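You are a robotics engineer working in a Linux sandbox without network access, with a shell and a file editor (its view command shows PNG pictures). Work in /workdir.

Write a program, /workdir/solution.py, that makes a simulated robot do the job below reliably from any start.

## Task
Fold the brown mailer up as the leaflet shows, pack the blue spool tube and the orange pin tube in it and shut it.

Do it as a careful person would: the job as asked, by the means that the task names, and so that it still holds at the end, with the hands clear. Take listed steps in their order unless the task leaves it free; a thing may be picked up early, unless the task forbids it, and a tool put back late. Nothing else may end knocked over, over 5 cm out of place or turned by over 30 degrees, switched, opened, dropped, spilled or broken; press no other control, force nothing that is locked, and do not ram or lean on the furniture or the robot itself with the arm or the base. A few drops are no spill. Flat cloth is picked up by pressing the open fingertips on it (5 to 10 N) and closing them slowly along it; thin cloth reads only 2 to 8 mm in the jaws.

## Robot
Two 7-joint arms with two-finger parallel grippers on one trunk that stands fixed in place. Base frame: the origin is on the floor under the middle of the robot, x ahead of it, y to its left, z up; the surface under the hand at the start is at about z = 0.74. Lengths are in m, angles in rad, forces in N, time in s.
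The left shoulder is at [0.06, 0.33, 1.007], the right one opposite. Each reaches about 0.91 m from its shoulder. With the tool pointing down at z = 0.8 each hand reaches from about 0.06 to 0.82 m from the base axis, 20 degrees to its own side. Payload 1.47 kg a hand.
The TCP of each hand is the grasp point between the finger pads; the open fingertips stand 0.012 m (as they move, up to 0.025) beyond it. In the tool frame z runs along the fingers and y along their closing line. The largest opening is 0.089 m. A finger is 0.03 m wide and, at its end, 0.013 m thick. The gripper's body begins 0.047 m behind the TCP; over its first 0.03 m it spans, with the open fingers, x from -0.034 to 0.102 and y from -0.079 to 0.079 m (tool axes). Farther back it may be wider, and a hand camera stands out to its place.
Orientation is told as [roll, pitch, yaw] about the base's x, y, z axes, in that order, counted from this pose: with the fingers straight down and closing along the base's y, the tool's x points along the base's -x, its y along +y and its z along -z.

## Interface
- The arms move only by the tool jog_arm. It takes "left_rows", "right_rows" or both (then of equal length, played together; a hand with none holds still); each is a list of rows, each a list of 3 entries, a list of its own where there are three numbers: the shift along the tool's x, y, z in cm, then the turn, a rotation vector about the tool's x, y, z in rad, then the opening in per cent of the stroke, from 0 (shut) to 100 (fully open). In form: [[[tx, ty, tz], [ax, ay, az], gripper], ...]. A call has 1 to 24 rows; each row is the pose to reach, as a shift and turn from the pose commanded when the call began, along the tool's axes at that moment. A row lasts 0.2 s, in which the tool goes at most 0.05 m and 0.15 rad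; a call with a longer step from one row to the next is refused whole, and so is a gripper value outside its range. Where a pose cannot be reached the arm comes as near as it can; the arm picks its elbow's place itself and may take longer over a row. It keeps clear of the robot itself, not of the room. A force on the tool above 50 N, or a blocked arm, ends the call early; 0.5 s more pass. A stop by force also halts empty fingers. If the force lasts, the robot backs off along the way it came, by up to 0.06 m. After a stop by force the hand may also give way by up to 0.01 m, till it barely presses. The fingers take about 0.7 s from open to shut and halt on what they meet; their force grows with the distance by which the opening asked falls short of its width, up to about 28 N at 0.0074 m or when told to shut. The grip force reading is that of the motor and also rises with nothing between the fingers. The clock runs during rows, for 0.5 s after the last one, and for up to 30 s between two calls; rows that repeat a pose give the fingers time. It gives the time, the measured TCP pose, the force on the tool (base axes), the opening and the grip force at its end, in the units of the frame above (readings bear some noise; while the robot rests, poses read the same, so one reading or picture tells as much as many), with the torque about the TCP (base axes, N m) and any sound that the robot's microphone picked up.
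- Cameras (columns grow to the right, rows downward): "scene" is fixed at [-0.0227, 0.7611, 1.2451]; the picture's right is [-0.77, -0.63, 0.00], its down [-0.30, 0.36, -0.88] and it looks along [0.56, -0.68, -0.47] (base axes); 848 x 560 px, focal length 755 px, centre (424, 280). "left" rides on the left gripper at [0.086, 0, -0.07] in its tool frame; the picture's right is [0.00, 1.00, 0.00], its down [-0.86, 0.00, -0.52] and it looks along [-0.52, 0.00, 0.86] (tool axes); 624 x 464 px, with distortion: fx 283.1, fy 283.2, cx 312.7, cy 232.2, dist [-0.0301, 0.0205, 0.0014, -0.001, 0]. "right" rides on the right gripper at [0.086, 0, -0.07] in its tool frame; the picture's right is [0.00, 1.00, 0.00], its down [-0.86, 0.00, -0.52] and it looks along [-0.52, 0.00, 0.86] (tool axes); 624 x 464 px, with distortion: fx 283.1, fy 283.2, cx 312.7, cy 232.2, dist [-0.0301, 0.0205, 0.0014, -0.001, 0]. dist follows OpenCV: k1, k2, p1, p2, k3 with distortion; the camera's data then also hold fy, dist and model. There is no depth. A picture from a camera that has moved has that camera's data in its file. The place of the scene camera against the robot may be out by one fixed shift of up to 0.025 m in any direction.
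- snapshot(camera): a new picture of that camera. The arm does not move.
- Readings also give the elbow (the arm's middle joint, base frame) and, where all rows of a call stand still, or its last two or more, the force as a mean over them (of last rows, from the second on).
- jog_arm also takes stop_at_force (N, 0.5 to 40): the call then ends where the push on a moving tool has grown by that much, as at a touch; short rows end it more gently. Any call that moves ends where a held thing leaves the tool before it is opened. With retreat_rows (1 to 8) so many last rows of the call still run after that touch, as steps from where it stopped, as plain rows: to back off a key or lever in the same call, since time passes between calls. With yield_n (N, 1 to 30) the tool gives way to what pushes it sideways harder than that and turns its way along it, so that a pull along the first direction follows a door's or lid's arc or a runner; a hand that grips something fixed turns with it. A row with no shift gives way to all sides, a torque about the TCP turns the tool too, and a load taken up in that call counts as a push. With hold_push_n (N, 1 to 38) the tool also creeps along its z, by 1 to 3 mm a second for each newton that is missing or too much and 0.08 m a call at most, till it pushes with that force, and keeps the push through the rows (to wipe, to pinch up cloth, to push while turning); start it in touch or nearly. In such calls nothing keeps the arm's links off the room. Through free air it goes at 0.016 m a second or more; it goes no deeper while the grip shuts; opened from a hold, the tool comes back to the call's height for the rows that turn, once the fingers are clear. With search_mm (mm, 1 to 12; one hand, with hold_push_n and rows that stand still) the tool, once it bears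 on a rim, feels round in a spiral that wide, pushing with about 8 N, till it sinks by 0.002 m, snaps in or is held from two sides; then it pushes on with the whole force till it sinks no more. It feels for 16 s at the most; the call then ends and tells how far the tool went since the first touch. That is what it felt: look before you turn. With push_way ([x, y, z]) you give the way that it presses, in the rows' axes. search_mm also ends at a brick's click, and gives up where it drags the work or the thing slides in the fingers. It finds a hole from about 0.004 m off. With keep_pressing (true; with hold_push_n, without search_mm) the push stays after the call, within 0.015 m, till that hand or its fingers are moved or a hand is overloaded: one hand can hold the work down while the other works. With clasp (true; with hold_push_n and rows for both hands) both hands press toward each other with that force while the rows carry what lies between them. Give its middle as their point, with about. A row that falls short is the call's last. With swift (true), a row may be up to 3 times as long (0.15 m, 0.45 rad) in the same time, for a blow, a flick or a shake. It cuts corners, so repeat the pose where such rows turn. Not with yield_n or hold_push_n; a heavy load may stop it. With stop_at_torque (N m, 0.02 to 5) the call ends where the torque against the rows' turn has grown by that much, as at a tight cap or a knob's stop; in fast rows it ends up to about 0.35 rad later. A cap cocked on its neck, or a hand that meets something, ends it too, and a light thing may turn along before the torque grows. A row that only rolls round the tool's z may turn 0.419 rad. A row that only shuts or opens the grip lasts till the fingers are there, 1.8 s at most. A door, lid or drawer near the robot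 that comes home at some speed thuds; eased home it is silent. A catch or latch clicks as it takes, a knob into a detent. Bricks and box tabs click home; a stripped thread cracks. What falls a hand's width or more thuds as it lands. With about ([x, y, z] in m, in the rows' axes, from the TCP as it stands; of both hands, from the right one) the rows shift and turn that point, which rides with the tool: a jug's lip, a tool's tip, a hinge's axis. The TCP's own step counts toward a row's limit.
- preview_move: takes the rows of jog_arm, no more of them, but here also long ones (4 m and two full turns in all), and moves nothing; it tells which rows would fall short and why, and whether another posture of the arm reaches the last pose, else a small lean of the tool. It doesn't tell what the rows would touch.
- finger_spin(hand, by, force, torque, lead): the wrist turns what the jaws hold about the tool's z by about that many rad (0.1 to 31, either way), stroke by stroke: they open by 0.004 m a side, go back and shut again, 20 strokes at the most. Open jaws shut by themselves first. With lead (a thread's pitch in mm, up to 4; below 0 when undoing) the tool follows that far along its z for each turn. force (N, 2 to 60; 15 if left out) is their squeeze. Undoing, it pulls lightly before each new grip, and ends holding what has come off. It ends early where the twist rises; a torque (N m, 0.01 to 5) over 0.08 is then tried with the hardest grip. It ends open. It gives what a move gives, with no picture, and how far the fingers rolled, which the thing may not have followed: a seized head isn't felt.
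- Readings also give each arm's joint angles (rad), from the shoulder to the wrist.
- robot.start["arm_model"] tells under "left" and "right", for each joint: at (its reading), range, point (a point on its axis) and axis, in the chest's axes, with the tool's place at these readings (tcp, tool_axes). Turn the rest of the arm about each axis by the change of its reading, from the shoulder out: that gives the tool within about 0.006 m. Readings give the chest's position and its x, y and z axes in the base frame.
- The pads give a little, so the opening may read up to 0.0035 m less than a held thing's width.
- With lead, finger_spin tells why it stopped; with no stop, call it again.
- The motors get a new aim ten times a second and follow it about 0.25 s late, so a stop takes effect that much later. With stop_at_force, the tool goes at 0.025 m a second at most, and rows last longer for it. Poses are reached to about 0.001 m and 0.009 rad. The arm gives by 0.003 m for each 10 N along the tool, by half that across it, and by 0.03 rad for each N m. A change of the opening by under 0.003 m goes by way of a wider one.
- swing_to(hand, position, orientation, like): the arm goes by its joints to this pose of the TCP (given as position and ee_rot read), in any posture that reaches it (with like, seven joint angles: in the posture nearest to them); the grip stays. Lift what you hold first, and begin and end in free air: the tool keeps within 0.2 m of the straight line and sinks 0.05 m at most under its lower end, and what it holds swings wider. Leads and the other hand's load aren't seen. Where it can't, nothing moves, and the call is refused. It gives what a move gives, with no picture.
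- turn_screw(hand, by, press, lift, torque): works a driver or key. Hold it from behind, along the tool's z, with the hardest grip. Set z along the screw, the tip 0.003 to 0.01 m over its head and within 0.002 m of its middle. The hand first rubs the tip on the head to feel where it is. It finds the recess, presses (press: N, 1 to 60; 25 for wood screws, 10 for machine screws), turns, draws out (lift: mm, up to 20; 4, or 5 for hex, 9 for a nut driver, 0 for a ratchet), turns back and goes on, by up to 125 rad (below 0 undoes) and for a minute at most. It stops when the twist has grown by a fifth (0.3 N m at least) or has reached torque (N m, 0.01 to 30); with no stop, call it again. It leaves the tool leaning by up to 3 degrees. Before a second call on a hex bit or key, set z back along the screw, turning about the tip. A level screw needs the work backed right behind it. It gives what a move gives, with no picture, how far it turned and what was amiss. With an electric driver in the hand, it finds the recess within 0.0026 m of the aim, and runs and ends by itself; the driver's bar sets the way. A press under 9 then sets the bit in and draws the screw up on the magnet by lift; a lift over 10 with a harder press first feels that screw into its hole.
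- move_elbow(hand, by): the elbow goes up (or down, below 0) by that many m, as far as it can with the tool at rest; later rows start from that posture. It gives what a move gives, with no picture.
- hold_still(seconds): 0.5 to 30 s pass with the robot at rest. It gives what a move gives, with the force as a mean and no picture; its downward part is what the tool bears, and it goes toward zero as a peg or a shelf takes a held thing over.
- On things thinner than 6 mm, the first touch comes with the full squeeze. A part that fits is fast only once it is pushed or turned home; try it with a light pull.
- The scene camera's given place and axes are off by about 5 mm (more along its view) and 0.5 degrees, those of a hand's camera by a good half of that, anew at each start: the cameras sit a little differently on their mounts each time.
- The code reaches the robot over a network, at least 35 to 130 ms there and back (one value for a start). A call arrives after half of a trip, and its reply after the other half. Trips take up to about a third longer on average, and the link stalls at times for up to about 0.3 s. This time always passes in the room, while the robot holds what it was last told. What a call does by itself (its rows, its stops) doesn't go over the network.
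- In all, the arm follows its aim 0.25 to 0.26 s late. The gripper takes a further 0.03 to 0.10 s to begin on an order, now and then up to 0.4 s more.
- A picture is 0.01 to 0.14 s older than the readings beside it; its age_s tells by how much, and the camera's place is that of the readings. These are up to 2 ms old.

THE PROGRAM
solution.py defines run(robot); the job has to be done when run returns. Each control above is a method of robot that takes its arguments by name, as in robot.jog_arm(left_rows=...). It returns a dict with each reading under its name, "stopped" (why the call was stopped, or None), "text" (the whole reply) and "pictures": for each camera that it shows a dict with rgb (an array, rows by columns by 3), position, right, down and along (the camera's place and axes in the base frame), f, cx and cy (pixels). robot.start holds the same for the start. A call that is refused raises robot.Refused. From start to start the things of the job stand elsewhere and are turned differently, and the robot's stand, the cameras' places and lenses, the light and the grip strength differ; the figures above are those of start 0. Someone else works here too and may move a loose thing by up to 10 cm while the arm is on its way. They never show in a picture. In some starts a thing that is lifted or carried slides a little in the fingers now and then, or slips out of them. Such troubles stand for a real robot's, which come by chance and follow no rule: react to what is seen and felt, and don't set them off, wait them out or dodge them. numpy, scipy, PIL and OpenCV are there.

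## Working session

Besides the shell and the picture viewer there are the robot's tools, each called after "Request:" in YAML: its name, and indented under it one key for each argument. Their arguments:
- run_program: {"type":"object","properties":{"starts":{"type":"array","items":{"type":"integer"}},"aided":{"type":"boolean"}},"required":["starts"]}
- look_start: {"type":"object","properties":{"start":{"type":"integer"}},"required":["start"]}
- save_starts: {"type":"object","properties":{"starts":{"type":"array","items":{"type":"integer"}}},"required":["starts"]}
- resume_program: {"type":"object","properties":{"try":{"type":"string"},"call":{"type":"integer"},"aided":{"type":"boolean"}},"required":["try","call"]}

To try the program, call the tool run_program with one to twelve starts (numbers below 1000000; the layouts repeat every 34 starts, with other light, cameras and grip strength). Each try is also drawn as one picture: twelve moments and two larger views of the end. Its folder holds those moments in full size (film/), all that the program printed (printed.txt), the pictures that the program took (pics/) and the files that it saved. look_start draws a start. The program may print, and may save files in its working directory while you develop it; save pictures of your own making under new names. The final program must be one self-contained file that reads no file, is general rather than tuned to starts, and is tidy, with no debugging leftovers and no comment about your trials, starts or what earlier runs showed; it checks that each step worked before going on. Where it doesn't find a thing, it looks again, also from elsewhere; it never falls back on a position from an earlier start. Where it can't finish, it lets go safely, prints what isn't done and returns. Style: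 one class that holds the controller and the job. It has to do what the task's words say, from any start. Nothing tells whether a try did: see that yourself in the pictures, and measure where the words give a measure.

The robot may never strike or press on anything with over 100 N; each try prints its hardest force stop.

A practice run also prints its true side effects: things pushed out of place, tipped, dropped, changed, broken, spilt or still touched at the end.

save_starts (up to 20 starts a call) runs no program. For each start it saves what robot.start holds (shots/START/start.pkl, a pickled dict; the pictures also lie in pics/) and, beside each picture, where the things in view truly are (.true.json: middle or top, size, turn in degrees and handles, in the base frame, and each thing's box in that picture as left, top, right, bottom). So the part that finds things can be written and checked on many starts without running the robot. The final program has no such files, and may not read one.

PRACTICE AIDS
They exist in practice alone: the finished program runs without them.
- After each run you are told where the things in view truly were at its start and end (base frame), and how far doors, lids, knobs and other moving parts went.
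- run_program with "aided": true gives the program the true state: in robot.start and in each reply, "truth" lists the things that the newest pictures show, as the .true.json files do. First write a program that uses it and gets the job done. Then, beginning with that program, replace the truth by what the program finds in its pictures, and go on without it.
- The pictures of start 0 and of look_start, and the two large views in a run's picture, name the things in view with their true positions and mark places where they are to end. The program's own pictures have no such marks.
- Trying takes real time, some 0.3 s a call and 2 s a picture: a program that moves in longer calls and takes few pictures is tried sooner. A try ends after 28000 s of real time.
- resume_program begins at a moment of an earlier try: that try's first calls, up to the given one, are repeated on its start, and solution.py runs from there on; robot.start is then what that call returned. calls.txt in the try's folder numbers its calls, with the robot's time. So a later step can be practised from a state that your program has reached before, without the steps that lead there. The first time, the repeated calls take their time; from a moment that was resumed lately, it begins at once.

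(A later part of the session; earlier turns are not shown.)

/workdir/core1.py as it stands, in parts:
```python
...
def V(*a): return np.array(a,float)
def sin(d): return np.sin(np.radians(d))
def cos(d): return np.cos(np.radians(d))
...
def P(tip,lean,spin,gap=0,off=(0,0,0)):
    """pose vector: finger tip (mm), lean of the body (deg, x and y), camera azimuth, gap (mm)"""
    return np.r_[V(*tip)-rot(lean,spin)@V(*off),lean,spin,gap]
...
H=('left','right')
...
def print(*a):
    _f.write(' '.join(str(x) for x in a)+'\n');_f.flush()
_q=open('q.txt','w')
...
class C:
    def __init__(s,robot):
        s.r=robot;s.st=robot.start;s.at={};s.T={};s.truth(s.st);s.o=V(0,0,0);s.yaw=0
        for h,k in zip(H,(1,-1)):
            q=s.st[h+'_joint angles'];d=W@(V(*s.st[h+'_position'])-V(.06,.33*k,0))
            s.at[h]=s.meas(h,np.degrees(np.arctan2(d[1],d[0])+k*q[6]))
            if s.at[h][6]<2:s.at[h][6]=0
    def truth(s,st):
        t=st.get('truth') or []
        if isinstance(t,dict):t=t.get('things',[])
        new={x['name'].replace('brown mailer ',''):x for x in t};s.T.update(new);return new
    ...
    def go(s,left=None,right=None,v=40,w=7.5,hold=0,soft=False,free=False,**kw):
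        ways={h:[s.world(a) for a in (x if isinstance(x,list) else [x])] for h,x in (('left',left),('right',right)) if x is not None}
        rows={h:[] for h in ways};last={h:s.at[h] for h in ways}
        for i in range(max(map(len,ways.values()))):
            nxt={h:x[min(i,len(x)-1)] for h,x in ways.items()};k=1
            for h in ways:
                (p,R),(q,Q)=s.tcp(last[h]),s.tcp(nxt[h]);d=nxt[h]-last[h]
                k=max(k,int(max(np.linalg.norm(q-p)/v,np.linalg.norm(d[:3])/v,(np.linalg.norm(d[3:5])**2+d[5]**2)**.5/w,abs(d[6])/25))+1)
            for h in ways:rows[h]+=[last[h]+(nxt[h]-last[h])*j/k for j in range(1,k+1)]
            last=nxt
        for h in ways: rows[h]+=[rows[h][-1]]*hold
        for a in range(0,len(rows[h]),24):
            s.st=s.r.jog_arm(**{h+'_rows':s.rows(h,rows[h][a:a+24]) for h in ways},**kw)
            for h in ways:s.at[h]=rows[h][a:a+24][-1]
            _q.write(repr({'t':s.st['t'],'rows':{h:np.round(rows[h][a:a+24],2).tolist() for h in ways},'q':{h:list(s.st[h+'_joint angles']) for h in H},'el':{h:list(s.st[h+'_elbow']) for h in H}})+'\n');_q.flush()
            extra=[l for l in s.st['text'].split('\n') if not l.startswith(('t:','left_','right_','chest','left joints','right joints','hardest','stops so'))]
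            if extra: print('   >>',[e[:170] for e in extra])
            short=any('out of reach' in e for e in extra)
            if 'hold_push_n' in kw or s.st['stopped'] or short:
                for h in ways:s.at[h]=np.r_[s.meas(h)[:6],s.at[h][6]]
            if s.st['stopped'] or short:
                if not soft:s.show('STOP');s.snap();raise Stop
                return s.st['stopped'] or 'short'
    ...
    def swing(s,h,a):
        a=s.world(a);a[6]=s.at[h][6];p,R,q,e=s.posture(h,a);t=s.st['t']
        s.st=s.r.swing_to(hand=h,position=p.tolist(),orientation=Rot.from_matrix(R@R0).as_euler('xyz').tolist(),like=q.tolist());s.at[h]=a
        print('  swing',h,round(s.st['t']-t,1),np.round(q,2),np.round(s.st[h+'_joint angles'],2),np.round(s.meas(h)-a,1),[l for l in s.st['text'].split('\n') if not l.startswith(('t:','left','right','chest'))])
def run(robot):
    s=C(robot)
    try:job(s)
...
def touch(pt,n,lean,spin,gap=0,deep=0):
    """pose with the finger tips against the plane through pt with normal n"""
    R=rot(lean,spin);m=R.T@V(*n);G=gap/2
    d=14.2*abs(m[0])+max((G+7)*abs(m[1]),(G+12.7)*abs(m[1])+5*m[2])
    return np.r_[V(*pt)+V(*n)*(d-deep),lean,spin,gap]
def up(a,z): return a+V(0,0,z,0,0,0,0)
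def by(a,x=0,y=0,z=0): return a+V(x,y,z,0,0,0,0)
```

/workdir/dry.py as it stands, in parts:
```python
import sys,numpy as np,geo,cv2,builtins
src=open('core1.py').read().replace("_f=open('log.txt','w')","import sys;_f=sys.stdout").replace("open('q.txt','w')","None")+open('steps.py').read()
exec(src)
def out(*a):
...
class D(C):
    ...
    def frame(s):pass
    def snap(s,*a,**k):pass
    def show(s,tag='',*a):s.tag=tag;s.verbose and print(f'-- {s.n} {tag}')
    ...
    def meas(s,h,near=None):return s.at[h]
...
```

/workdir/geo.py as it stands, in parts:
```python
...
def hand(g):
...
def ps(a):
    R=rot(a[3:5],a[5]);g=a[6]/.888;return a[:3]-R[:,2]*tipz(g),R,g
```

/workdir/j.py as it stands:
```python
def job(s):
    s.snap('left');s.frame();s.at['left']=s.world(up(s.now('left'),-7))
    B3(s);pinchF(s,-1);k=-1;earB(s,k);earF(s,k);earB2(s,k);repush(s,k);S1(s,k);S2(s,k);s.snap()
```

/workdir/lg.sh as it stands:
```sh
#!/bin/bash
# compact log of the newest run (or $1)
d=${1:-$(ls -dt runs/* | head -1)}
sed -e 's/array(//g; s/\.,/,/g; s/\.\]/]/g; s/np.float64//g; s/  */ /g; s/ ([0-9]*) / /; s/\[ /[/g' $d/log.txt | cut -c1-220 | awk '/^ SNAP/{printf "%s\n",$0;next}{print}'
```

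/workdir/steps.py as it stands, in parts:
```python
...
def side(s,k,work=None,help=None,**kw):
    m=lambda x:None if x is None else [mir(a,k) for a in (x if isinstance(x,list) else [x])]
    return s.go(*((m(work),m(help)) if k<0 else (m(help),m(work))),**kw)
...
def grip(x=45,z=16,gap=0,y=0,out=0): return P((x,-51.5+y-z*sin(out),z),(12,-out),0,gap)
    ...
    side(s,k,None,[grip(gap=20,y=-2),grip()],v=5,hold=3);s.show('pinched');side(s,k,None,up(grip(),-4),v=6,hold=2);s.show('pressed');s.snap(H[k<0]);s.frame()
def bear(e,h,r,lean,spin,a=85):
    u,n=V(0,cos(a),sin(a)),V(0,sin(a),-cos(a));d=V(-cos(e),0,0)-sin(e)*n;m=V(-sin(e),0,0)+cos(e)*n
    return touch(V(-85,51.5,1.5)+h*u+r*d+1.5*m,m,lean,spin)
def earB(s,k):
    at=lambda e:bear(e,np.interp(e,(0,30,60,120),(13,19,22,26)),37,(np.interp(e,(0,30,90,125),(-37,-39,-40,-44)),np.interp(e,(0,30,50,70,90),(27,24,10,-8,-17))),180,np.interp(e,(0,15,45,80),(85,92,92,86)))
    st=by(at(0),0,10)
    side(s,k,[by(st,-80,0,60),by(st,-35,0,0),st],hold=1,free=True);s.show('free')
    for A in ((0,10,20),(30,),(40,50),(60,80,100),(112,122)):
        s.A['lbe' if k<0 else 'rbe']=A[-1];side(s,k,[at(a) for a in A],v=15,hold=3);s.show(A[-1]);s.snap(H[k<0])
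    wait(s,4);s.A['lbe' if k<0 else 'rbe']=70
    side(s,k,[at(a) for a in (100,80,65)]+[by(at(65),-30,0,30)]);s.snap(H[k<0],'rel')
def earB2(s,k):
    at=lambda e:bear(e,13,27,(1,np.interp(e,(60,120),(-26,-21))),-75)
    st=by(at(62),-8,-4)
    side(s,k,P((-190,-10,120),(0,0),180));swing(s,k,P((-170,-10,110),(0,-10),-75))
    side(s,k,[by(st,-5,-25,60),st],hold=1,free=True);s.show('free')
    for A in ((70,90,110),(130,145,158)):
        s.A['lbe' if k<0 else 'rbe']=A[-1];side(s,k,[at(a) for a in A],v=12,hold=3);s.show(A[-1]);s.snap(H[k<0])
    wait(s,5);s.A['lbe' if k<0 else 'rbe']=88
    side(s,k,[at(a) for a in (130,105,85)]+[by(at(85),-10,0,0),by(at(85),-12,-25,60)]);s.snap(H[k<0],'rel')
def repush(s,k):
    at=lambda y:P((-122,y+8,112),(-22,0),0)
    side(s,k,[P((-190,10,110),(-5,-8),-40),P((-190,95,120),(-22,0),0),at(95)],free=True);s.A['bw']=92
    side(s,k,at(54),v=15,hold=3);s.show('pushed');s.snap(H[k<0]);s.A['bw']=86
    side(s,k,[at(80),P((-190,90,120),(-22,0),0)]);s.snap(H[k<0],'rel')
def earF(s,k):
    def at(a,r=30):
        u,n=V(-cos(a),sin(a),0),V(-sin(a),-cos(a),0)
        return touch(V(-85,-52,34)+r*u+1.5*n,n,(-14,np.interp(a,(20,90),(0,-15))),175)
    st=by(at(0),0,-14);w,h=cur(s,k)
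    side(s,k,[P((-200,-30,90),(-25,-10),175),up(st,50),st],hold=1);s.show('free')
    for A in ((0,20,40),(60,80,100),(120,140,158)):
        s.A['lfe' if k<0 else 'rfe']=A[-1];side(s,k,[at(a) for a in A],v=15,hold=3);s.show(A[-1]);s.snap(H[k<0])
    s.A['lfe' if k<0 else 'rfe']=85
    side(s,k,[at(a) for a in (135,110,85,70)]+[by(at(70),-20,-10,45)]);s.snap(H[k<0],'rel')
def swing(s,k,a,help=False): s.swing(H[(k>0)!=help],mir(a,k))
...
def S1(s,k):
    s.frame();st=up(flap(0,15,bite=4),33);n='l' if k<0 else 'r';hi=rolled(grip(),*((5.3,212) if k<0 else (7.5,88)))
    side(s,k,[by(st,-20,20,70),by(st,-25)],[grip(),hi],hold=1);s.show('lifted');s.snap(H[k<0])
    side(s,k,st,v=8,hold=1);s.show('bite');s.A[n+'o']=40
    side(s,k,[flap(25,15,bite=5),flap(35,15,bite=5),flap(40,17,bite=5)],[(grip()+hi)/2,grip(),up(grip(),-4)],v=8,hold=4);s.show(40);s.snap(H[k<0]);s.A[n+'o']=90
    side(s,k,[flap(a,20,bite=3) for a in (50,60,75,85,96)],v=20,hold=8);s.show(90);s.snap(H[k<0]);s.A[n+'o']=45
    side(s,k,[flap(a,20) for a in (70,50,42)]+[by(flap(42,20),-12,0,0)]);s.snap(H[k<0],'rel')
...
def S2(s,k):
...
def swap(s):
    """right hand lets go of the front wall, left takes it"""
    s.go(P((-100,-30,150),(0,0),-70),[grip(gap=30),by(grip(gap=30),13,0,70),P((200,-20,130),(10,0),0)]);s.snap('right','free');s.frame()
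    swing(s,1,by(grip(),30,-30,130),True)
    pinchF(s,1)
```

```bash
cd /workdir; ls runs; ./lg.sh; cat runs/033_start25/calls.txt | cut -c1-90 | tail -90 | awk 'NR%1==0' | head -100; cat geo.py
```

```text
003_start0
004_start14
005_start25
006_start19
006_start25
007_start19
008_start19
009_start19
010_start19
011_start19
012_start14
013_start19
014_start19
015_start19
016_start19
017_start19
018_start19
019_start19
020_start25
021_start0
022_start25
023_start25
024_start25
025_start25
026_start25
027_start25
028_start25
029_start25
030_start25
031_start25
032_start25
033_start25
 SNAP l ([-35, 419, 1]), 2.0, 0) bw=46 fw=83
 swing right 4.1 [0.4 -0.15 0. 2.53 0.38 0.7 1.65] [0.4 -0.15 -0.01 2.53 0.38 0.7 1.65] [-0.2 0.4 -0.4 0.1 -0.1 -0.1 0. ] []
hold t 88.3 l [-37.2 227.7 98.1] F[-0.2 -0.4 -0.7] | r [169.5 -3.9 6.2] F[1.8 -5.1 14.1] 
 SNAP l ([0, 0, 1]), 0.0, 0) bw=46 fw=83
114 t 91.8 l [11.1 1.6 140.6] F[-0.1 1. 0. ] | r [169.5 -3.7 6.2] F[1.9 -3.8 14. ] 
 SNAP r ([0, 0, 2]), 0.0, 0) bw=112 fw=83 l=6
slid t 94.1 l [11.6 29. 59. ] F[0.6 1.4 0.2] | r [169.5 -3.6 6.2] F[1.6 -3.9 14.9] 
 SNAP r ([0, 0, 1]), 0.0, 0) bw=122 fw=83 l=3
over t 96.4 l [12.6 7.1 42.2] F[-1.2 4.2 9.8] | r [169.4 -3.1 6.5] F[1.7 -2.6 13. ] 
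 SNAP r ([-1, -3, 1]), 1.0, 0) bw=142 fw=83 lbe=-9 l=12 rbe=-9
 t 105.0 l [12.5 4.5 39.3] F[-0.5 3.5 4.9] | r [169.4 -3.1 6.5] F[1.7 -2.7 12.7] 
 SNAP rel r ([-1, -3, 2]), 1.0, 0) bw=86 fw=83 lbe=-8 rbe=-8
pinched t 114.8 l [-231.9 17.5 129.1] F[-0.2 0.5 0. ] | r [45.2 -51.7 15.7] F[-0.7 -0.2 0.7] gap2.9 
pressed t 116.0 l [-231.9 17.5 129.2] F[-0.8 -1.3 -0.2] | r [44.1 -51.1 15.1] F[-1.4 -1. 4.6] gap2.9 
 SNAP r ([0, 0, 2]), 0.0, 0) bw=84 fw=90 rbe=-8
free t 118.7 l [-124.6 72.3 12.2] F[-1.5 0.3 2.6] | r [43.9 -50.8 15.1] F[-0.9 -0.3 5.8] gap2.9 
20 t 120.5 l [-126.4 45.9 17. ] F[-1.1 2.2 0.5] | r [44. -51.7 15.2] F[0.5 -1.2 7.5] gap3.2 
 SNAP r ([-1, -1, 3]), 1.0, 2) bw=92 fw=92 lbe=15 rbe=-8
30 t 122.0 l [-125.9 39.8 18.2] F[-0.7 1.9 1. ] | r [44. -51.7 15.2] F[1.4 -3.2 6.6] gap3.2 
 SNAP r ([-1, -1, 3]), 1.0, 2) bw=97 fw=91 lbe=22 rbe=-8
50 t 123.7 l [-126.5 34.4 21.8] F[-5. 6.9 1.5] | r [44.4 -53. 15.4] F[5.5 -5.9 8.9] gap3.2 
 SNAP r ([-2, -3, 5]), 2.0, 2) bw=102 fw=92 lbe=23 low=-3 rbe=-8
100 t 126.2 l [-93.3 11.3 27.1] F[-1.2 -0.3 -0.8] | r [45.1 -51.2 14.7] F[0.4 -1.4 6. ] gap3.2 
 SNAP r ([1, 1, 2]), 0.0, 0) bw=89 fw=90 lbe=94 rbe=-8
122 t 127.9 l [-78.1 12.7 28.5] F[-0.8 0.4 -0.1] | r [45.2 -51.1 14.7] F[2. -1.4 5.6] gap3.2 
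 SNAP r ([1, 1, 2]), 0.0, 0) bw=87 fw=90 lbe=115 rbe=-8
 SNAP rel r ([1, 1, 2]), 0.0, 0) bw=83 fw=90 lbe=66 rbe=-8
free t 136.9 l [-117.8 -83.7 33.9] F[0.5 0.2 0.7] | r [45. -50.8 14.8] F[0.2 -1.2 6.2] gap2.6 
40 t 138.7 l [-122.7 -50.2 33.1] F[-1.7 -1.8 0.6] | r [44.9 -49.1 14.9] F[0.5 0.8 5.1] gap3.2 
 SNAP r ([2, 3, 2]), -1.0, 1) bw=82 fw=90 lbe=66 lfe=17 rbe=-8
100 t 140.6 l [-98.9 -22.4 32.7] F[-1.5 -0.5 0.8] | r [45. -49.6 14.9] F[0.2 0.2 6.1] gap2.6 
 SNAP r ([1, 2, 2]), 0.0, 0) bw=82 fw=90 lbe=66 lfe=92 rbe=-8
158 t 142.4 l [-67.7 -24.4 33.5] F[0.6 -0. -0.1] | r [44.9 -50.2 14.7] F[1.7 -0.4 6.4] gap3.1 
 SNAP r ([1, 1, 2]), 0.0, 0) bw=82 fw=90 lbe=66 lfe=165 rbe=-8
 SNAP rel r ([1, 2, 2]), 0.0, 0) bw=82 fw=90 lbe=66 lfe=87 rbe=-8
 swing left 5.8 [0.38 -0.33 0. 2.71 -0.12 0.6 -2.37] [0.41 -0.32 -0.03 2.71 -0.14 0.6 -2.36] [0.3 0.7 0.1 -0.2 -0. -0. 0. ] []
free t 153.1 l [-124. 34.9 14.7] F[0.3 -0. 0.6] | r [44.6 -50.1 14.9] F[0.6 -1. 6.2] gap2.4 
110 t 155.3 l [-88.6 23.5 16.5] F[-0.8 0.6 -0.6] | r [44.6 -50.2 14.8] F[0.2 0.1 4.7] gap2.4 
 SNAP r ([0, 1, 2]), 0.0, 0) bw=81 fw=90 lbe=106 lfe=91 rbe=-8
158 t 157.2 l [-66.2 26.5 16.2] F[-0. -1. -0.4] | r [44.6 -49.9 14.7] F[0.5 -0. 5.1] gap3.4 
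 SNAP r ([1, 2, 2]), 0.0, 0) bw=76 fw=90 lbe=148 lfe=87
 SNAP rel r ([1, 1, 2]), 0.0, 0) bw=76 fw=90 lbe=86 lfe=68 rbe=-8
pushed t 170.1 l [-122.3 62.4 111.2] F[-0.2 0.9 0.4] | r [44.5 -50.2 14.6] F[0.4 0.1 5.4] gap2.9 
 SNAP r ([1, 1, 2]), 0.0, 0) bw=91 fw=90 lbe=86 lfe=68 rbe=-8
 SNAP rel r ([1, 1, 2]), 0.0, 0) bw=86 fw=90 lbe=86 lfe=68 rbe=-8
lifted t 173.3 l [-236.1 -21.8 12.5] F[-0.3 -0.4 0.2] | r [47. -51.8 31.3] F[0.2 -0. -0.2] gap2.9 
 SNAP r ([1, -0, 18]), 0.0, 8) bw=84 fw=85 lfe=68 rbe=-8 row=3
bite t 175.0 l [-210.1 -21.6 12.9] F[0.6 -0.3 -0.3] | r [47.1 -51.7 31. ] F[1.3 -0.6 0.4] gap2.9 
40 t 178.0 l [-182.5 -21.4 54.2] F[-1.7 -0.7 -2.1] | r [44.2 -49.8 15.2] F[1. -0.1 6.6] gap2.9 
 SNAP r ([0, 2, 3]), 0.0, 1) bw=83 fw=89 lbe=86 lfe=69 liw=13 low=12 lwt=40 rbe=-8
90 t 181.7 l [-91. -21.9 93.5] F[-0.2 0.5 0. ] | r [44.6 -50.2 14.8] F[1. 1.5 5.5] gap2.9 
 SNAP r ([0, 1, 2]), 0.0, 0) bw=83 fw=90 lbe=86 lfe=69 lwt=27 rbe=-8
 SNAP rel r ([0, 1, 2]), 0.0, 0) bw=83 fw=90 lbe=86 lfe=69 lwt=27 rbe=-8
up t 188.6 l [-120.4 -10.2 108.4] F[0.5 -0. 0.9] gap29.8 | r [44.5 -51.4 14.7] F[-0.2 0.9 5.1] gap2.9 
 SNAP r ([0, 0, 2]), 0.0, 0) bw=83 fw=90 lbe=86 lfe=69 lwt=27 rbe=-8
45 t 191.1 l [-79.2 -9.1 101.6] F[0.1 -0. -0.7] gap37.9 | r [44.5 -51.4 14.7] F[-0.9 0.4 5.2] gap2.9 
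 SNAP r ([0, 0, 2]), 0.0, 0) bw=83 fw=90 lbe=86 lfe=69 rbe=-8
90 t 193.6 l [-71.4 -7.9 65.3] F[-0.7 -0.7 0.3] gap62.0 | r [44.5 -51.4 14.7] F[-0.6 -0.1 5.2] gap2.9 
 SNAP r ([0, 0, 2]), 0.0, 0) bw=83 fw=90 lbe=86 lfe=69 lwt=27 rbe=-8
135 t 196.1 l [-69.4 -7.7 27.2] F[-0.2 -0.5 -0.2] gap40.1 | r [44.2 -51.6 14.6] F[-0.9 0.8 4.1] gap2.9 
 SNAP r ([0, 0, 2]), 0.0, 0) bw=84 fw=90 lbe=86 lfe=87 lwt=27
165 t 198.4 l [-80.3 -7.6 17.4] F[-0.4 0.7 0.2] gap18.0 | r [44.1 -51.6 14.6] F[-0.7 1. 3.7] gap2.9 
 SNAP r ([0, 0, 2]), 0.0, 0) bw=84 fw=90 lbe=86 lfe=87 lwt=27 rbe=-8
180 t 200.7 l [-84.5 -7.6 14.6] F[-0.8 -2.2 6.1] gap3.3 | r [44.1 -51.6 14.5] F[-0.2 -0.1 5.1] gap2.9 
 SNAP r ([0, 0, 1]), 0.0, 0) bw=84 fw=90 lbe=90 lfe=90 lwt=27 rbe=-8
 SNAP rel r ([0, 0, 2]), 0.0, 0) bw=84 fw=90 lbe=86 lfe=87 lwt=27 rbe=-8
-3 t 205.5 l [-83.4 -7.5 58.2] F[-0.9 -0.3 0.5] | r [44. -51.8 14.5] F[-1.3 0.8 5.6] gap2.9 
 SNAP r ([0, 0, 2]), 0.0, 0) bw=84 fw=90 lbe=86 lfe=87 lwt=27
-8 t 206.9 l [-83.9 -8. 53.3] F[0.2 -0.2 -0.1] | r [44. -51.8 14.5] F[0.7 -1.2 7.1] gap2.9 
 SNAP r ([0, 0, 2]), 0.0, 0) bw=84 fw=90 lbe=86 lfe=87 lwt=27
 SNAP done r ([0, 0, 2]), 0.0, 0) bw=84 fw=90 lbe=86 lfe=87 rbe=-8
 SNAP s ([0, 0, 2]), 0.0, 0) bw=84 fw=90 lbe=86 lfe=87 rbe=-8
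39 78.0 s snapshot
40 81.4 s jog_arm
41 85.5 s swing_to
42 86.9 s jog_arm
43 88.3 s jog_arm
44 88.4 s snapshot
45 91.8 s jog_arm
46 91.9 s snapshot
47 94.1 s jog_arm
48 94.2 s snapshot
49 96.4 s jog_arm
50 96.5 s snapshot
51 105.0 s hold_still
52 108.2 s jog_arm
53 108.3 s snapshot
54 111.9 s jog_arm
55 113.3 s jog_arm
56 114.8 s jog_arm
57 116.0 s jog_arm
58 116.1 s snapshot
59 118.7 s jog_arm
60 120.5 s jog_arm
61 120.6 s snapshot
62 122.0 s jog_arm
63 122.1 s snapshot
64 123.7 s jog_arm
65 123.8 s snapshot
66 126.2 s jog_arm
67 126.3 s snapshot
68 127.9 s jog_arm
69 128.0 s snapshot
70 132.6 s hold_still
71 134.4 s jog_arm
72 134.5 s snapshot
73 136.9 s jog_arm
74 138.7 s jog_arm
75 138.8 s snapshot
76 140.6 s jog_arm
77 140.6 s snapshot
78 142.4 s jog_arm
79 142.5 s snapshot
80 144.3 s jog_arm
81 144.4 s snapshot
82 145.6 s jog_arm
83 151.4 s swing_to
84 153.1 s jog_arm
85 155.3 s jog_arm
86 155.4 s snapshot
87 157.2 s jog_arm
88 157.3 s snapshot
89 162.9 s hold_still
90 164.7 s jog_arm
91 164.8 s snapshot
92 168.3 s jog_arm
93 170.1 s jog_arm
94 170.2 s snapshot
95 171.4 s jog_arm
96 171.5 s snapshot
97 173.3 s jog_arm
98 173.4 s snapshot
99 175.0 s jog_arm
100 178.0 s jog_arm
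101 178.0 s snapshot
102 181.7 s jog_arm
103 181.7 s snapshot
104 183.3 s jog_arm
105 183.4 s snapshot
106 186.0 s jog_arm
107 188.6 s jog_arm
108 188.7 s snapshot
109 191.1 s jog_arm
110 191.2 s snapshot
111 193.6 s jog_arm
112 193.7 s snapshot
113 196.1 s jog_arm
114 196.2 s snapshot
115 198.4 s jog_arm
116 198.5 s snapshot
117 200.7 s jog_arm
118 200.8 s snapshot
119 202.0 s jog_arm
120 202.1 s snapshot
121 203.7 s jog_arm
122 205.5 s jog_arm
123 205.6 s snapshot
124 206.9 s jog_arm
125 207.0 s snapshot
126 208.2 s jog_arm
127 208.3 s snapshot
128 208.4 s snapshot
import numpy as np,cv2,itertools
from scipy.spatial import ConvexHull
from scipy.spatial.transform import Rotation as Rot
import kin
R0=np.diag([-1.,1.,-1.])
def rv(v): return Rot.from_rotvec(np.asarray(v,float)).as_matrix()
def Rx(d): return rv([np.radians(d),0,0])
def Ry(d): return rv([0,np.radians(d),0])
def Rz(d): return rv([0,0,np.radians(d)])
def V(*a): return np.array(a,float)
def tipz(g):
    c=(g/100*0.0888/2-0.00894)/0.055
    return 12+55*(np.sqrt(1-c*c)-0.7643)
def tool(az,tilt,spin):
    a=np.radians(az)
    return rv(V(-np.sin(a),np.cos(a),0)*np.radians(tilt))@Rz(spin-180)@R0
def bx(x,y,z): return np.array(list(itertools.product(x,y,z)),float)
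def cyl(r,z): return np.array([[r*np.cos(a),r*np.sin(a),h] for a in np.arange(0,6.28,.5236) for h in z])
class Part:
    def __init__(s,name,v,step=6):
        s.name=name;h=ConvexHull(v);s.v=v;s.tri=v[h.simplices];s.n=h.equations[:,:3];s.eq=np.unique(np.round(h.equations,4),axis=0)
        P=[]
        for a,b,c in s.tri:
            n=int(max(np.linalg.norm(a-b),np.linalg.norm(b-c),np.linalg.norm(a-c))/step)+1
            P+=[a+(b-a)*i/n+(c-a)*j/n for i in range(n+1) for j in range(n+1-i)]
        P=np.array(P);s.p=P[np.unique(np.round(P/(step*.7)),axis=0,return_index=True)[1]];s.p=np.vstack([s.p,v])
    def sd(s,P): return (P@s.eq[:,:3].T+s.eq[:,3]).max(1)
_H={}
def hand(g):
    g=round(g)
    if g in _H:return _H[g]
    G=g*.444;t=tipz(g);L=[]
    for k in (1,-1):
        m=V(1,k,1)
        L.append(Part('tip',np.vstack([bx((-14.2,14.2),(G,G+7),(t,)),bx((-14.2,14.2),(G,G+12.7),(t-5,t-38))])*m,4))
        L.append(Part('finger',np.vstack([bx((-14,14),(G+2,G+12.7),(t-14,)),bx((-14,14),(G+6,G+34),(t-62,))])*m))
        L.append(Part('knuckle',np.array([[x,y,z] for x in(-7,7) for y,z in((50,-95),(50,-75),(66,-47),(76,-47),(87,-72))],float)*m))
    L.append(Part('body',np.vstack([bx((-26,26),(-50,50),(-47,)),bx((-33,33),(-52,52),(-90,)),cyl(40,(-150,)),bx((-20,20),(-48,48),(-146,))]),8))
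    L.append(Part('cam',bx((-14,14),(-14,14),(-24,2))@Ry(-31).T+V(86,0,-70)))
    L.append(Part('brk',np.vstack([bx((36,),(-5,5),(-128,-116)),bx((86,),(-5,5),(-92,-80))])))
    L.append(Part('motor',bx((-58,-30),(-22,22),(-125,-80)),8))
    L.append(Part('wrist',cyl(42,(-150,-285)),12))
    _H[g]=L;return L
def pose(tip,R,g=0,off=(0,0,0)): return V(*tip)-R@(V(*off)+V(0,0,tipz(g))),R,g
def hpts(ps,skip=()):
    p,R,g=ps;return np.vstack([q.p for q in hand(g) if q.name not in skip])@R.T+p
def dist(ps,P,skip=()):
    p,R,g=ps;Q=(P-p)@R
    return min((q.sd(Q).min(),q.name) for q in hand(g) if q.name not in skip)
def hh(a,b): return max(dist(a,hpts(b)),dist(b,hpts(a)))
EAR=[(0,3),(45,3),(49,6.5),(49,39.5),(19,57),(0,58.4)]
WING=[(0,1.5),(14,4.5),(29,13),(43,27),(52,44),(52,75),(0,93)]
def panels(A):
    """name -> (3D polygon, normal); A: angles fw,bw,lid,tuck,lfe,rfe,lbe,rbe,lw,rw,lo,lt,li,ro,rt,ri"""
    a=lambda k:A.get(k,0);out={}
    def add(n,o,R,poly): out[n]=(np.array([[x,y,0] for x,y in poly])@R.T+o,R[:,2])
    add('base',V(0,0,1.5),np.eye(3),[(-88,-51.5),(88,-51.5),(88,51.5),(-88,51.5)])
    for n,k in (('f',-1),('b',1)):
        o=V(0,51.5*k,1.5);R=Rx(k*a(n+'w'))
        add(n+'w',o,R,[(-85,0),(85,0),(85,58.4*k),(-85,58.4*k)])
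        for m,j in (('l',-1),('r',1)):
            add(m+n+'e',o+R@V(85*j,0,0),R@Ry(-j*a(m+n+'e')),[(u*j,h*k) for u,h in EAR])
    o=o+R@V(0,59.1,0);R=R@Rx(a('lid'));add('lid',o,R,[(-77,0),(77,0),(77,99.4),(-77,99.4)])
    for m,j in (('l',-1),('r',1)): add(m+'w',o+R@V(77*j,0,0),R@Ry(-j*a(m+'w')),[(u*j,h) for u,h in WING])
    add('tuck',o+R@V(0,99.4,0),R@Rx(a('tuck')),[(-73.5,0),(73.5,0),(73.5,30),(66,46),(52,52),(-52,52),(-66,46),(-73.5,30)])
    for m,j in (('l',-1),('r',1)):
        o=V(88.3*j,0,1.5);R=np.eye(3)
        for n,L,w in (('o',59,52),('t',6.7,50),('i',57.6,48)):
            R=R@Ry(-j*a(m+n));add(m+n,o,R,[(0,-w),(L*j,-w),(L*j,w),(0,w)]);o=o+R@V(L*j,0,0)
    return out
def ppts(poly,step=5):
    P=[];c=poly.mean(0)
    for a,b in zip(poly,np.roll(poly,-1,0)):
        n=int(max(np.linalg.norm(a-b),np.linalg.norm(a-c))/step)+1
        P+=[a+(b-a)*i/n+(c-a)*j/n for i in range(n+1) for j in range(0,n+1-i,2)]
    return np.array(P)
def clear(ps,A,skip=(),touch=(),lim=8):
    """list of (distance, panel, part) under lim; panels in touch ignore finger tips"""
    r=[]
    for n,(poly,nz) in panels(A).items():
        if n in skip:continue
        d,q=dist(ps,ppts(poly),('tip',) if n in touch else ())
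        if d-1.5<lim:r.append((round(d-1.5,1),n,q))
    z=hpts(ps,('tip',))[:,2].min()
    if z<lim:r.append((round(z,1),'table',''))
    return sorted(r)
def draw(A,hands,views=((-90,0),(0,0),(-90,89),(-60,30)),sc=1.1,W=440,cen=(0,0,70)):
    ims=[]
    for az,el in views:
        e=Rz(az)@Ry(-el)@V(1,0,0);r=Rz(az)@V(0,1,0);u=np.cross(e,r);F=[]
        for n,(poly,nz) in panels(A).items():F.append((poly,V(90,140,190)*(.55+.45*abs(nz@V(.3,-.5,.8))),1))
        for i,(p,R,g) in enumerate(hands):
            for q in hand(g):
                for t,n in zip(q.tri,q.n):
                    if (R@n)@e>0:F.append((t@R.T+p,(V(230,230,230) if q.name in('body','wrist') else V(110,110,110))*V(1,1-.15*i,1)*(.6+.4*(R@n)@e),0))
        im=np.full((W,W,3),255,'u1')
        for poly,c,ln in sorted(F,key=lambda f:(f[0]@e).mean()):
            q=poly-V(*cen);uv=np.stack([W/2+q@r*sc,W/2-q@u*sc],1).astype('i4')
            cv2.fillPoly(im,[uv],c.tolist())
            if ln:cv2.polylines(im,[uv],True,(0,0,0),1)
        ims.append(im)
    return np.hstack(ims)
def rot(lean,spin): return rv(np.radians([-lean[1],lean[0],0]))@Rz(spin-180)@R0
def P(tip,lean,spin,gap=0,off=(0,0,0)): return np.r_[V(*tip)-rot(lean,spin)@V(*off),lean,spin,gap]
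def ps(a):
    R=rot(a[3:5],a[5]);g=a[6]/.888;return a[:3]-R[:,2]*tipz(g),R,g
```

View /workdir/start0/pics/000_scene.png

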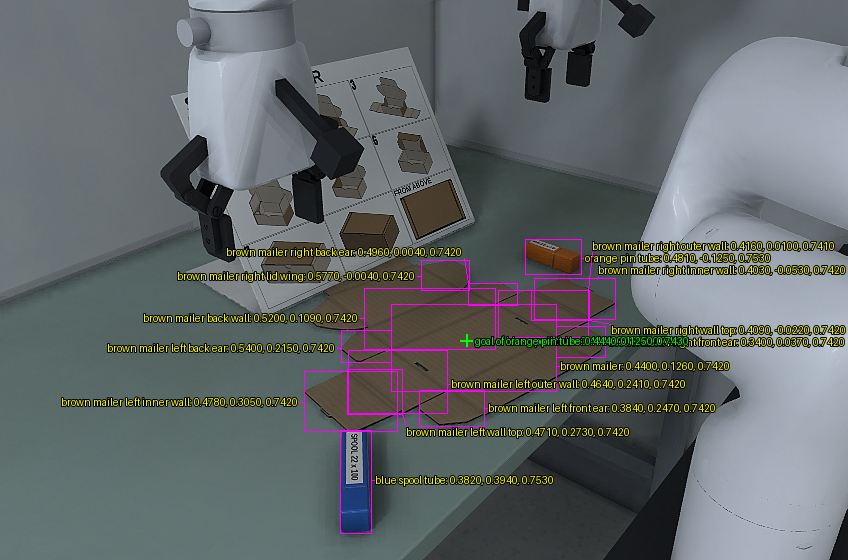

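```bash
cd /workdir; cat > mk.py <<'E'
"""mk.py [run call]: build solution.py; with run+call the commanded poses of that moment are baked in"""
import sys,re,os
from numpy import array
import numpy as np
pre='AT=None\n'
if len(sys.argv)>2:
    run=[d for d in os.listdir('runs') if d.startswith(sys.argv[1])][0];call=int(sys.argv[2])
    t=[float(l.split()[1]) for l in open(f'runs/{run}/calls.txt') if l.split()[0]==str(call)][0];at={}
    for l in open(f'runs/{run}/q.txt'):
        d=eval(l)
        if d['t']<=t+.06:
            for h,r in d['rows'].items():at[h]=r[-1]
    pre=f'AT={at}\n';print(run,t,at)
open('solution.py','w').write(pre+open('core1.py').read()+open('steps.py').read()+open('j.py').read())
E
python - <<'E'
s=open('core1.py').read()
s=s.replace("""    def truth(s,st):""","""        for h,a in (AT or {}).items():s.at[h]=V(*a)
        _q.write(repr({'t':s.st['t'],'rows':{h:[s.at[h].tolist()] for h in H}})+'\\n')
    def truth(s,st):""")
s=s.replace("""like=q.tolist());s.at[h]=a
""","""like=q.tolist());s.at[h]=a
        _q.write(repr({'t':s.st['t'],'rows':{h:[a.tolist()]}})+'\\n')
""")
s=s.replace("""        print('  swing',h,round(s.st['t']-t,1),np.round(q,2),np.round(s.st[h+'_joint angles'],2),np.round(s.meas(h)-a,1),[l for l in s.st['text'].split('\\n') if not l.startswith(('t:','left','right','chest'))])""","""        if abs(s.meas(h)-a)[:6].max()>1.5 or s.st['stopped']:print('  swing',h,np.round(s.meas(h)-a,1),s.st['stopped'])""")
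s=s.replace("""            if s.st['stopped'] or short:
                if not soft""","""                _q.write(repr({'t':s.st['t'],'rows':{h:[s.at[h].tolist()] for h in ways}})+'\\n')
            if s.st['stopped'] or short:
                if not soft""")
open('core1.py','w').write(s)
s=open('steps.py').read()
a=s.index('def earB(s,k)');b=s.index('def earB2')
s=s[:a]+'''def earB(s,k):
    def at(e):
        I=lambda v:np.interp(e,(0,30,55,90,125),v)
        lean=(I((-36,-42,-42,-40,-44)),I((24,4,-8,-17,-17)));spin=I((186,212,205,180,180))
        if e>40:return bear(e,I((0,0,20,24,26)),37,lean,spin,I((0,0,90,86,86)))
        return P(ear(e,I((17,16,16,0,0)),43,I((85,88,88,0,0)))[0],lean,spin,off=(14.2,-12.7,-5))
    st=by(at(0),0,12)
    side(s,k,[by(st,-45,0,60),by(st,-25,0,5),st],hold=1,free=True);s.show('free')
    for A in ((0,10,20),(30,),(40,55),(70,85,100),(112,122)):
        s.A['lbe' if k<0 else 'rbe']=A[-1];side(s,k,[at(a) for a in A],v=15,hold=3);s.show(A[-1]);s.snap(H[k<0])
    s.A['lbe' if k<0 else 'rbe']=62
    side(s,k,[at(a) for a in (100,80,62)]+[by(at(62),-30,0,30)]);s.snap(H[k<0],'rel')
'''+s[b:]
s=s.replace('''def bear(e,h,r,lean,spin,a=85):
    u,n=V(0,cos(a),sin(a)),V(0,sin(a),-cos(a));d=V(-cos(e),0,0)-sin(e)*n;m=V(-sin(e),0,0)+cos(e)*n
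    return touch(V(-85,51.5,1.5)+h*u+r*d+1.5*m,m,lean,spin)''','''def ear(e,h,r,a):
    u,n=V(0,cos(a),sin(a)),V(0,sin(a),-cos(a));d=V(-cos(e),0,0)-sin(e)*n;m=V(-sin(e),0,0)+cos(e)*n
    return V(-85,51.5,1.5)+h*u+r*d+1.5*m,m
def bear(e,h,r,lean,spin,a=85): return touch(*ear(e,h,r,a),lean,spin)''')
open('steps.py','w').write(s)
s=open('dry.py').read()
s=s.replace("exec(src)","AT=None;exec(src)")
open('dry.py','w').write(s)
E
python dry.py "
s=D(P((-230,20,130),(-10,0),170),grip(),{'bw':85,'fw':90})
earB(s,-1)
for e in (0,):pass
"; python - <<'E'
import sys
sys.argv=['',"""
class E(D):
    def go(s,left=None,right=None,**k):
        for a in left:
            p=geo.ps(a);T=geo.hand(0);lo={n:round(min((q.p@p[1].T+p[0])[:,2].min() for q in T if q.name==n)) for n in('tip','cam','knuckle')}
            print(np.round(a),lo)
        s.at['left']=a
s=E(P((-230,20,130),(-10,0),170),grip(),{'bw':85,'fw':90});earB(s,-1)
"""]
exec(open('dry.py').read())
E
```

```text
1 earB l[4.5, lw, body]
6 earB l[-1.6, lw, knuckle, 4.6, lfe, body]
[-158.   79.   77.  -36.   24.  186.    0.] {'tip': 66, 'cam': 81, 'knuckle': 92}
[-138.   79.   22.  -36.   24.  186.    0.] {'tip': 11, 'cam': 26, 'knuckle': 37}
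[-113.   79.   17.  -36.   24.  186.    0.] {'tip': 6, 'cam': 21, 'knuckle': 32}
[-113.   67.   17.  -36.   24.  186.    0.] {'tip': 6, 'cam': 21, 'knuckle': 32}
[-115.   62.   17.  -38.   17.  195.    0.] {'tip': 7, 'cam': 24, 'knuckle': 34}
[-116.   56.   17.  -40.   11.  203.    0.] {'tip': 7, 'cam': 25, 'knuckle': 36}
[-115.   50.   17.  -42.    4.  212.    0.] {'tip': 6, 'cam': 23, 'knuckle': 35}
[-111.   44.   19.  -42.   -1.  209.    0.] {'tip': 8, 'cam': 21, 'knuckle': 44}
[-118.   29.   22.  -42.   -8.  205.    0.] {'tip': 11, 'cam': 18, 'knuckle': 57}
[-112.   22.   24.  -41.  -12.  194.    0.] {'tip': 14, 'cam': 20, 'knuckle': 70}
[-102.   17.   27.  -40.  -16.  184.    0.] {'tip': 16, 'cam': 23, 'knuckle': 58}
[-91.  15.  29. -41. -17. 180.   0.] {'tip': 18, 'cam': 23, 'knuckle': 55}
[-82.  14.  29. -43. -17. 180.   0.] {'tip': 18, 'cam': 21, 'knuckle': 54}
[-76.  16.  30. -44. -17. 180.   0.] {'tip': 18, 'cam': 19, 'knuckle': 54}
[-91.  15.  29. -41. -17. 180.   0.] {'tip': 18, 'cam': 23, 'knuckle': 55}
[-106.   19.   26.  -41.  -14.  187.    0.] {'tip': 16, 'cam': 22, 'knuckle': 62}
[-115.   26.   23.  -42.  -10.  200.    0.] {'tip': 13, 'cam': 19, 'knuckle': 64}
[-145.   26.   53.  -42.  -10.  200.    0.] {'tip': 43, 'cam': 49, 'knuckle': 94}
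```

```bash
cd /workdir; python - <<'E'
s=open('steps.py').read()
s=s.replace("(70,85,100),(112,122))","(70,85,100),(116,))")
s=s.replace("""    side(s,k,[P((-200,-30,90),(-25,-10),175),up(st,50),st],hold=1);s.show('free')""","""    swing(s,k,P((-190,-30,110),(-10,0),175))
    side(s,k,[up(st,50),st],hold=1);s.show('free')""")
s=s.replace("""    side(s,k,[by(st,-20,20,70),by(st,-25)],[grip(),hi]""","""    side(s,k,P((-190,-30,110),(-10,0),175));swing(s,k,P((-220,-10,100),(-20,0),0))
    side(s,k,[by(st,-20,10,50),by(st,-25)],[grip(),hi]""")
s=s.replace("""    side(s,k,[at(80),P((-190,90,120),(-22,0),0)]);s.snap(H[k<0],'rel')""","""    side(s,k,[at(80),P((-200,90,120),(-22,0),0),P((-200,0,120),(-10,0),0)]);s.snap(H[k<0],'rel')""")
open('steps.py','w').write(s)
E
cat > j.py <<'E'
def job(s):
    s.snap('right');s.frame();k=-1
    earB(s,k);earB2(s,k);repush(s,k);earF(s,k);S1(s,k);S2(s,k);s.snap()
    swap(s);k=1
    earB(s,k);earB2(s,k);repush(s,k);earF(s,k);S1(s,k);S2(s,k);s.snap()
E
python dry.py "
s=D(P((-230,20,130),(-10,0),170),grip(),{'bw':85,'fw':90});k=-1
earB(s,k);earB2(s,k);repush(s,k);earF(s,k);S1(s,k);S2(s,k)
swap(s);k=1
earB(s,k);earB2(s,k);repush(s,k);earF(s,k);S1(s,k);S2(s,k)
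"; python mk.py 033 58
```

```text
1 earB l[4.5, lw, body]
6 earB l[0.6, lw, knuckle]
10 earB2 l[-7.5, lbe, finger, 0.0, lbe, finger]
11 earB2 l[-3.7, lbe, finger]
12 earB2 hh 14 body
15 repush l[-3.5, lw, finger]
21 earF l[-5.9, lfe, finger, -2.2, fw, finger]
27 S1 l[-1.1, li, finger]
28 S1 l[-1.9, li, finger]
31 S2 l[-0.8, li, finger]
33 S2 hh 18 finger
34 S2 hh 15 knuckle
35 S2 hh 15 knuckle
36 S2 hh 15 knuckle l[-3.8, lfe, finger, -3.0, lo, finger, -2.3, li, finger]
37 S2 hh 15 knuckle
38 S2 hh 15 motor
39 S2 hh 15 knuckle
40 S2 hh 15 knuckle
41 S2 hh 17 motor
53 earB r[0.9, rw, knuckle]
57 earB2 r[-6.8, rbe, finger, -0.1, rbe, finger]
58 earB2 r[-4.0, rbe, finger]
59 earB2 hh 13 motor
62 repush r[-3.5, rw, finger]
68 earF r[-5.9, rfe, finger, -2.2, fw, finger]
74 S1 r[-1.1, ri, finger]
75 S1 r[-1.9, ri, finger]
78 S2 r[-0.8, ri, finger]
80 S2 hh 18 finger
81 S2 hh 15 knuckle
82 S2 hh 15 knuckle
83 S2 hh 15 knuckle r[-3.8, rfe, finger, -3.0, ro, finger, -2.3, ri, finger]
84 S2 hh 15 knuckle
85 S2 hh 15 motor
86 S2 hh 15 knuckle
87 S2 hh 15 knuckle
88 S2 hh 17 motor
033_start25 116.1 {'left': [-265.56, 430.96, 130.0, -9.99, -0.35, 172.0, 0.0], 'right': [11.77, 369.1, 12.0, 11.99, 0.42, 2.0, 0.0]}
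```

Request:
resume_program:
  try: "033_start25"
  call: 58
  aided: true

```text
start 25: the program crashed; ended at 119 s after 2 calls; force stops 0; side effects: sample box front is still touched; picture: runs/034_start25/film.png
truly, at the start (base frame, m): brown mailer middle [0.514, -0.014, 0.741], turned -81.0 degrees; blue spool tube middle [0.513, 0.349, 0.753], turned -176.0 degrees; brown mailer inside top [0.518, -0.013, 0.743], turned -81.0 degrees; orange pin tube middle [0.488, -0.274, 0.753], turned 28.0 degrees; brown mailer left inner wall middle [0.485, 0.166, 0.741], turned to -0.0 degrees (shut 90.0, open 0.0); brown mailer left wall top middle [0.49, 0.135, 0.741], turned to -0.0 degrees (shut 90.0, open 0.0); brown mailer left back ear middle [0.576, 0.105, 0.741], turned to 0.0 degrees (shut 90.0, open 0.0); brown mailer left outer wall middle [0.495, 0.102, 0.741], turned to -0.0 degrees (shut 90.0, open 0.0); brown mailer left lid wing middle [0.657, 0.109, 0.741], turned to 0.0 degrees (shut 90.0, open 0.0); brown mailer right front ear middle [0.453, -0.133, 0.741], turned to -0.0 degrees (shut 90.0, open 0.0); brown mailer right wall top middle [0.539, -0.163, 0.741], turned to -0.0 degrees (shut 90.0, open 0.0); brown mailer right outer wall middle [0.534, -0.131, 0.741], turned to -0.0 degrees (shut 90.0, open 0.0); brown mailer right inner wall middle [0.544, -0.195, 0.741], turned to -0.0 degrees (shut 90.0, open 0.0); brown mailer front wall middle [0.435, -0.027, 0.741], turned to 0.0 degrees (shut 90.0, open 0.0); brown mailer left front ear middle [0.419, 0.079, 0.741], turned to -0.0 degrees (shut 90.0, open 0.0); brown mailer back wall middle [0.595, -0.001, 0.741], turned to -0.0 degrees (shut 90.0, open 0.0)
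truly, at the end (base frame, m): brown mailer middle [0.419, 0.036, 0.741], turned -88.0 degrees; blue spool tube middle [0.513, 0.349, 0.753], turned -176.0 degrees; brown mailer inside top [0.423, 0.036, 0.743], turned -88.0 degrees; orange pin tube middle [0.488, -0.274, 0.753], turned 28.0 degrees; brown mailer left back ear middle [0.473, 0.145, 0.769], turned to -8.3 degrees (shut 90.0, open 0.0); brown mailer front wall middle [0.368, 0.034, 0.771], turned to 90.0 degrees (shut 90.0, open 0.0); brown mailer right front ear middle [0.372, -0.073, 0.77], turned to -0.4 degrees (shut 90.0, open 0.0); brown mailer left lid wing middle [0.478, 0.137, 0.85], turned to 0.3 degrees (shut 90.0, open 0.0); brown mailer left outer wall middle [0.415, 0.154, 0.742], turned to 0.0 degrees (shut 90.0, open 0.0); brown mailer left wall top middle [0.414, 0.187, 0.742], turned to 0.6 degrees (shut 90.0, open 0.0); brown mailer right outer wall middle [0.424, -0.082, 0.742], turned to 0.1 degrees (shut 90.0, open 0.0); brown mailer left inner wall middle [0.413, 0.219, 0.742], turned to -0.0 degrees (shut 90.0, open 0.0); brown mailer back wall middle [0.474, 0.038, 0.771], turned to 83.6 degrees (shut 90.0, open 0.0); brown mailer right wall top middle [0.425, -0.115, 0.742], turned to -0.3 degrees (shut 90.0, open 0.0); brown mailer right back ear middle [0.481, -0.069, 0.769], turned to -8.3 degrees (shut 90.0, open 0.0); brown mailer left front ear middle [0.364, 0.142, 0.77], turned to -0.4 degrees (shut 90.0, open 0.0)
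truly, parts that move: brown mailer left inner wall turns from 90 (shut) to 0 (open) degrees: -0 at the start, -0 to -0 on the way, -0 at the end; brown mailer left wall top turns from 90 (shut) to 0 (open) degrees: -0 at the start, -0 to 0.6 on the way, 0.6 at the end; brown mailer left back ear turns from 90 (shut) to 0 (open) degrees: 0 at the start, -22.5 to 0.2 on the way, -8.3 at the end; brown mailer left outer wall turns from 90 (shut) to 0 (open) degrees: -0 at the start, -0 to -0 on the way, 0 at the end; brown mailer left lid wing turns from 90 (shut) to 0 (open) degrees: 0 at the start, 0 to 0.3 on the way, 0.3 at the end; brown mailer right front ear turns from 90 (shut) to 0 (open) degrees: -0 at the start, -0.4 to -0 on the way, -0.4 at the end; brown mailer right wall top turns from 90 (shut) to 0 (open) degrees: -0 at the start, -0.3 to 0.4 on the way, -0.3 at the end; brown mailer right outer wall turns from 90 (shut) to 0 (open) degrees: -0 at the start, -0 to 0.1 on the way, 0.1 at the end
Traceback (most recent call last):
  File "solution.py", line 132, in run
    try:job(s)
        ~~~^^^
  File "solution.py", line 290, in job
    earB(s,k);earB2(s,k);repush(s,k);earF(s,k);S1(s,k);S2(s,k);s.snap()
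    ~~~~^^^^^
  File "solution.py", line 217, in earB
    s.A['lbe' if k<0 else 'rbe']=A[-1];side(s,k,[at(a) for a in A],v=15,hold=3);s.show(A[-1]);s.snap(H[k<0])
    ^^^
AttributeError: 'C' object has no attribute 'A'
```

```bash
cd /workdir; sed -i 's/s.r=robot;s.st=robot.start;s.at={};/s.r=robot;s.st=robot.start;s.A={};s.at={};/' core1.py; python mk.py 033 58
```

```text
033_start25 116.1 {'left': [-265.56, 430.96, 130.0, -9.99, -0.35, 172.0, 0.0], 'right': [11.77, 369.1, 12.0, 11.99, 0.42, 2.0, 0.0]}
```

Request:
resume_program:
  try: "033_start25"
  call: 58
  aided: true

```text
start 25: the program ran to its end; ended at 333 s after 153 calls; force stops 0; side effects: sample box front is still touched; picture: runs/035_start25/film.png
truly, at the start (base frame, m): brown mailer middle [0.514, -0.014, 0.741], turned -81.0 degrees; blue spool tube middle [0.513, 0.349, 0.753], turned -176.0 degrees; brown mailer inside top [0.518, -0.013, 0.743], turned -81.0 degrees; orange pin tube middle [0.488, -0.274, 0.753], turned 28.0 degrees; brown mailer left inner wall middle [0.485, 0.166, 0.741], turned to -0.0 degrees (shut 90.0, open 0.0); brown mailer left wall top middle [0.49, 0.135, 0.741], turned to -0.0 degrees (shut 90.0, open 0.0); brown mailer left back ear middle [0.576, 0.105, 0.741], turned to 0.0 degrees (shut 90.0, open 0.0); brown mailer left outer wall middle [0.495, 0.102, 0.741], turned to -0.0 degrees (shut 90.0, open 0.0); brown mailer left lid wing middle [0.657, 0.109, 0.741], turned to 0.0 degrees (shut 90.0, open 0.0); brown mailer right front ear middle [0.453, -0.133, 0.741], turned to -0.0 degrees (shut 90.0, open 0.0); brown mailer right wall top middle [0.539, -0.163, 0.741], turned to -0.0 degrees (shut 90.0, open 0.0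); brown mailer right outer wall middle [0.534, -0.131, 0.741], turned to -0.0 degrees (shut 90.0, open 0.0); brown mailer right inner wall middle [0.544, -0.195, 0.741], turned to -0.0 degrees (shut 90.0, open 0.0); brown mailer front wall middle [0.435, -0.027, 0.741], turned to 0.0 degrees (shut 90.0, open 0.0); brown mailer left front ear middle [0.419, 0.079, 0.741], turned to -0.0 degrees (shut 90.0, open 0.0); brown mailer back wall middle [0.595, -0.001, 0.741], turned to -0.0 degrees (shut 90.0, open 0.0)
truly, at the end (base frame, m): brown mailer middle [0.424, 0.035, 0.742], turned -88.0 degrees; blue spool tube middle [0.513, 0.349, 0.753], turned -176.0 degrees; brown mailer inside top [0.428, 0.035, 0.743], turned -88.0 degrees; orange pin tube middle [0.488, -0.274, 0.753], turned 28.0 degrees; brown mailer front wall middle [0.373, 0.033, 0.771], turned to 89.8 degrees (shut 90.0, open 0.0); brown mailer right inner wall middle [0.427, -0.065, 0.81], turned to 40.2 degrees (shut 90.0, open 0.0); brown mailer left inner wall middle [0.421, 0.116, 0.772], turned to 89.9 degrees (shut 90.0, open 0.0); brown mailer right lid wing middle [0.478, -0.062, 0.851], turned to 0.1 degrees (shut 90.0, open 0.0); brown mailer left outer wall middle [0.421, 0.123, 0.771], turned to 89.5 degrees (shut 90.0, open 0.0); brown mailer left wall top middle [0.421, 0.12, 0.801], turned to 89.4 degrees (shut 90.0, open 0.0); brown mailer right wall top middle [0.428, -0.089, 0.791], turned to 54.1 degrees (shut 90.0, open 0.0); brown mailer right front ear middle [0.398, -0.052, 0.77], turned to 86.1 degrees (shut 90.0, open 0.0); brown mailer right back ear middle [0.456, -0.048, 0.769], turned to 91.7 degrees (shut 90.0, open 0.0); brown mailer lid middle [0.475, 0.037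, 0.851], turned to -0.7 degrees (shut 90.0, open 0.0); brown mailer right outer wall middle [0.428, -0.072, 0.765], turned to 51.1 degrees (shut 90.0, open 0.0); brown mailer back wall middle [0.475, 0.037, 0.771], turned to 90.9 degrees (shut 90.0, open 0.0)
truly, parts that move: brown mailer left inner wall turns from 90 (shut) to 0 (open) degrees: -0 at the start, -0 to 106 on the way, 89.9 at the end; brown mailer left wall top turns from 90 (shut) to 0 (open) degrees: -0 at the start, -0 to 89.9 on the way, 89.4 at the end; brown mailer left back ear turns from 90 (shut) to 0 (open) degrees: 0 at the start, -8.3 to 146.1 on the way, 89.4 at the end; brown mailer left outer wall turns from 90 (shut) to 0 (open) degrees: -0 at the start, -0.4 to 90.4 on the way, 89.5 at the end; brown mailer left lid wing turns from 90 (shut) to 0 (open) degrees: 0 at the start, 0 to 1.3 on the way, 1.1 at the end; brown mailer right front ear turns from 90 (shut) to 0 (open) degrees: -0 at the start, -0.4 to 159.7 on the way, 86.1 at the end; brown mailer right wall top turns from 90 (shut) to 0 (open) degrees: -0 at the start, -0.3 to 99 on the way, 54.1 at the end; brown mailer right outer wall turns from 90 (shut) to 0 (open) degrees: -0 at the start, -0 to 90.4 on the way, 51.1 at the end
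```

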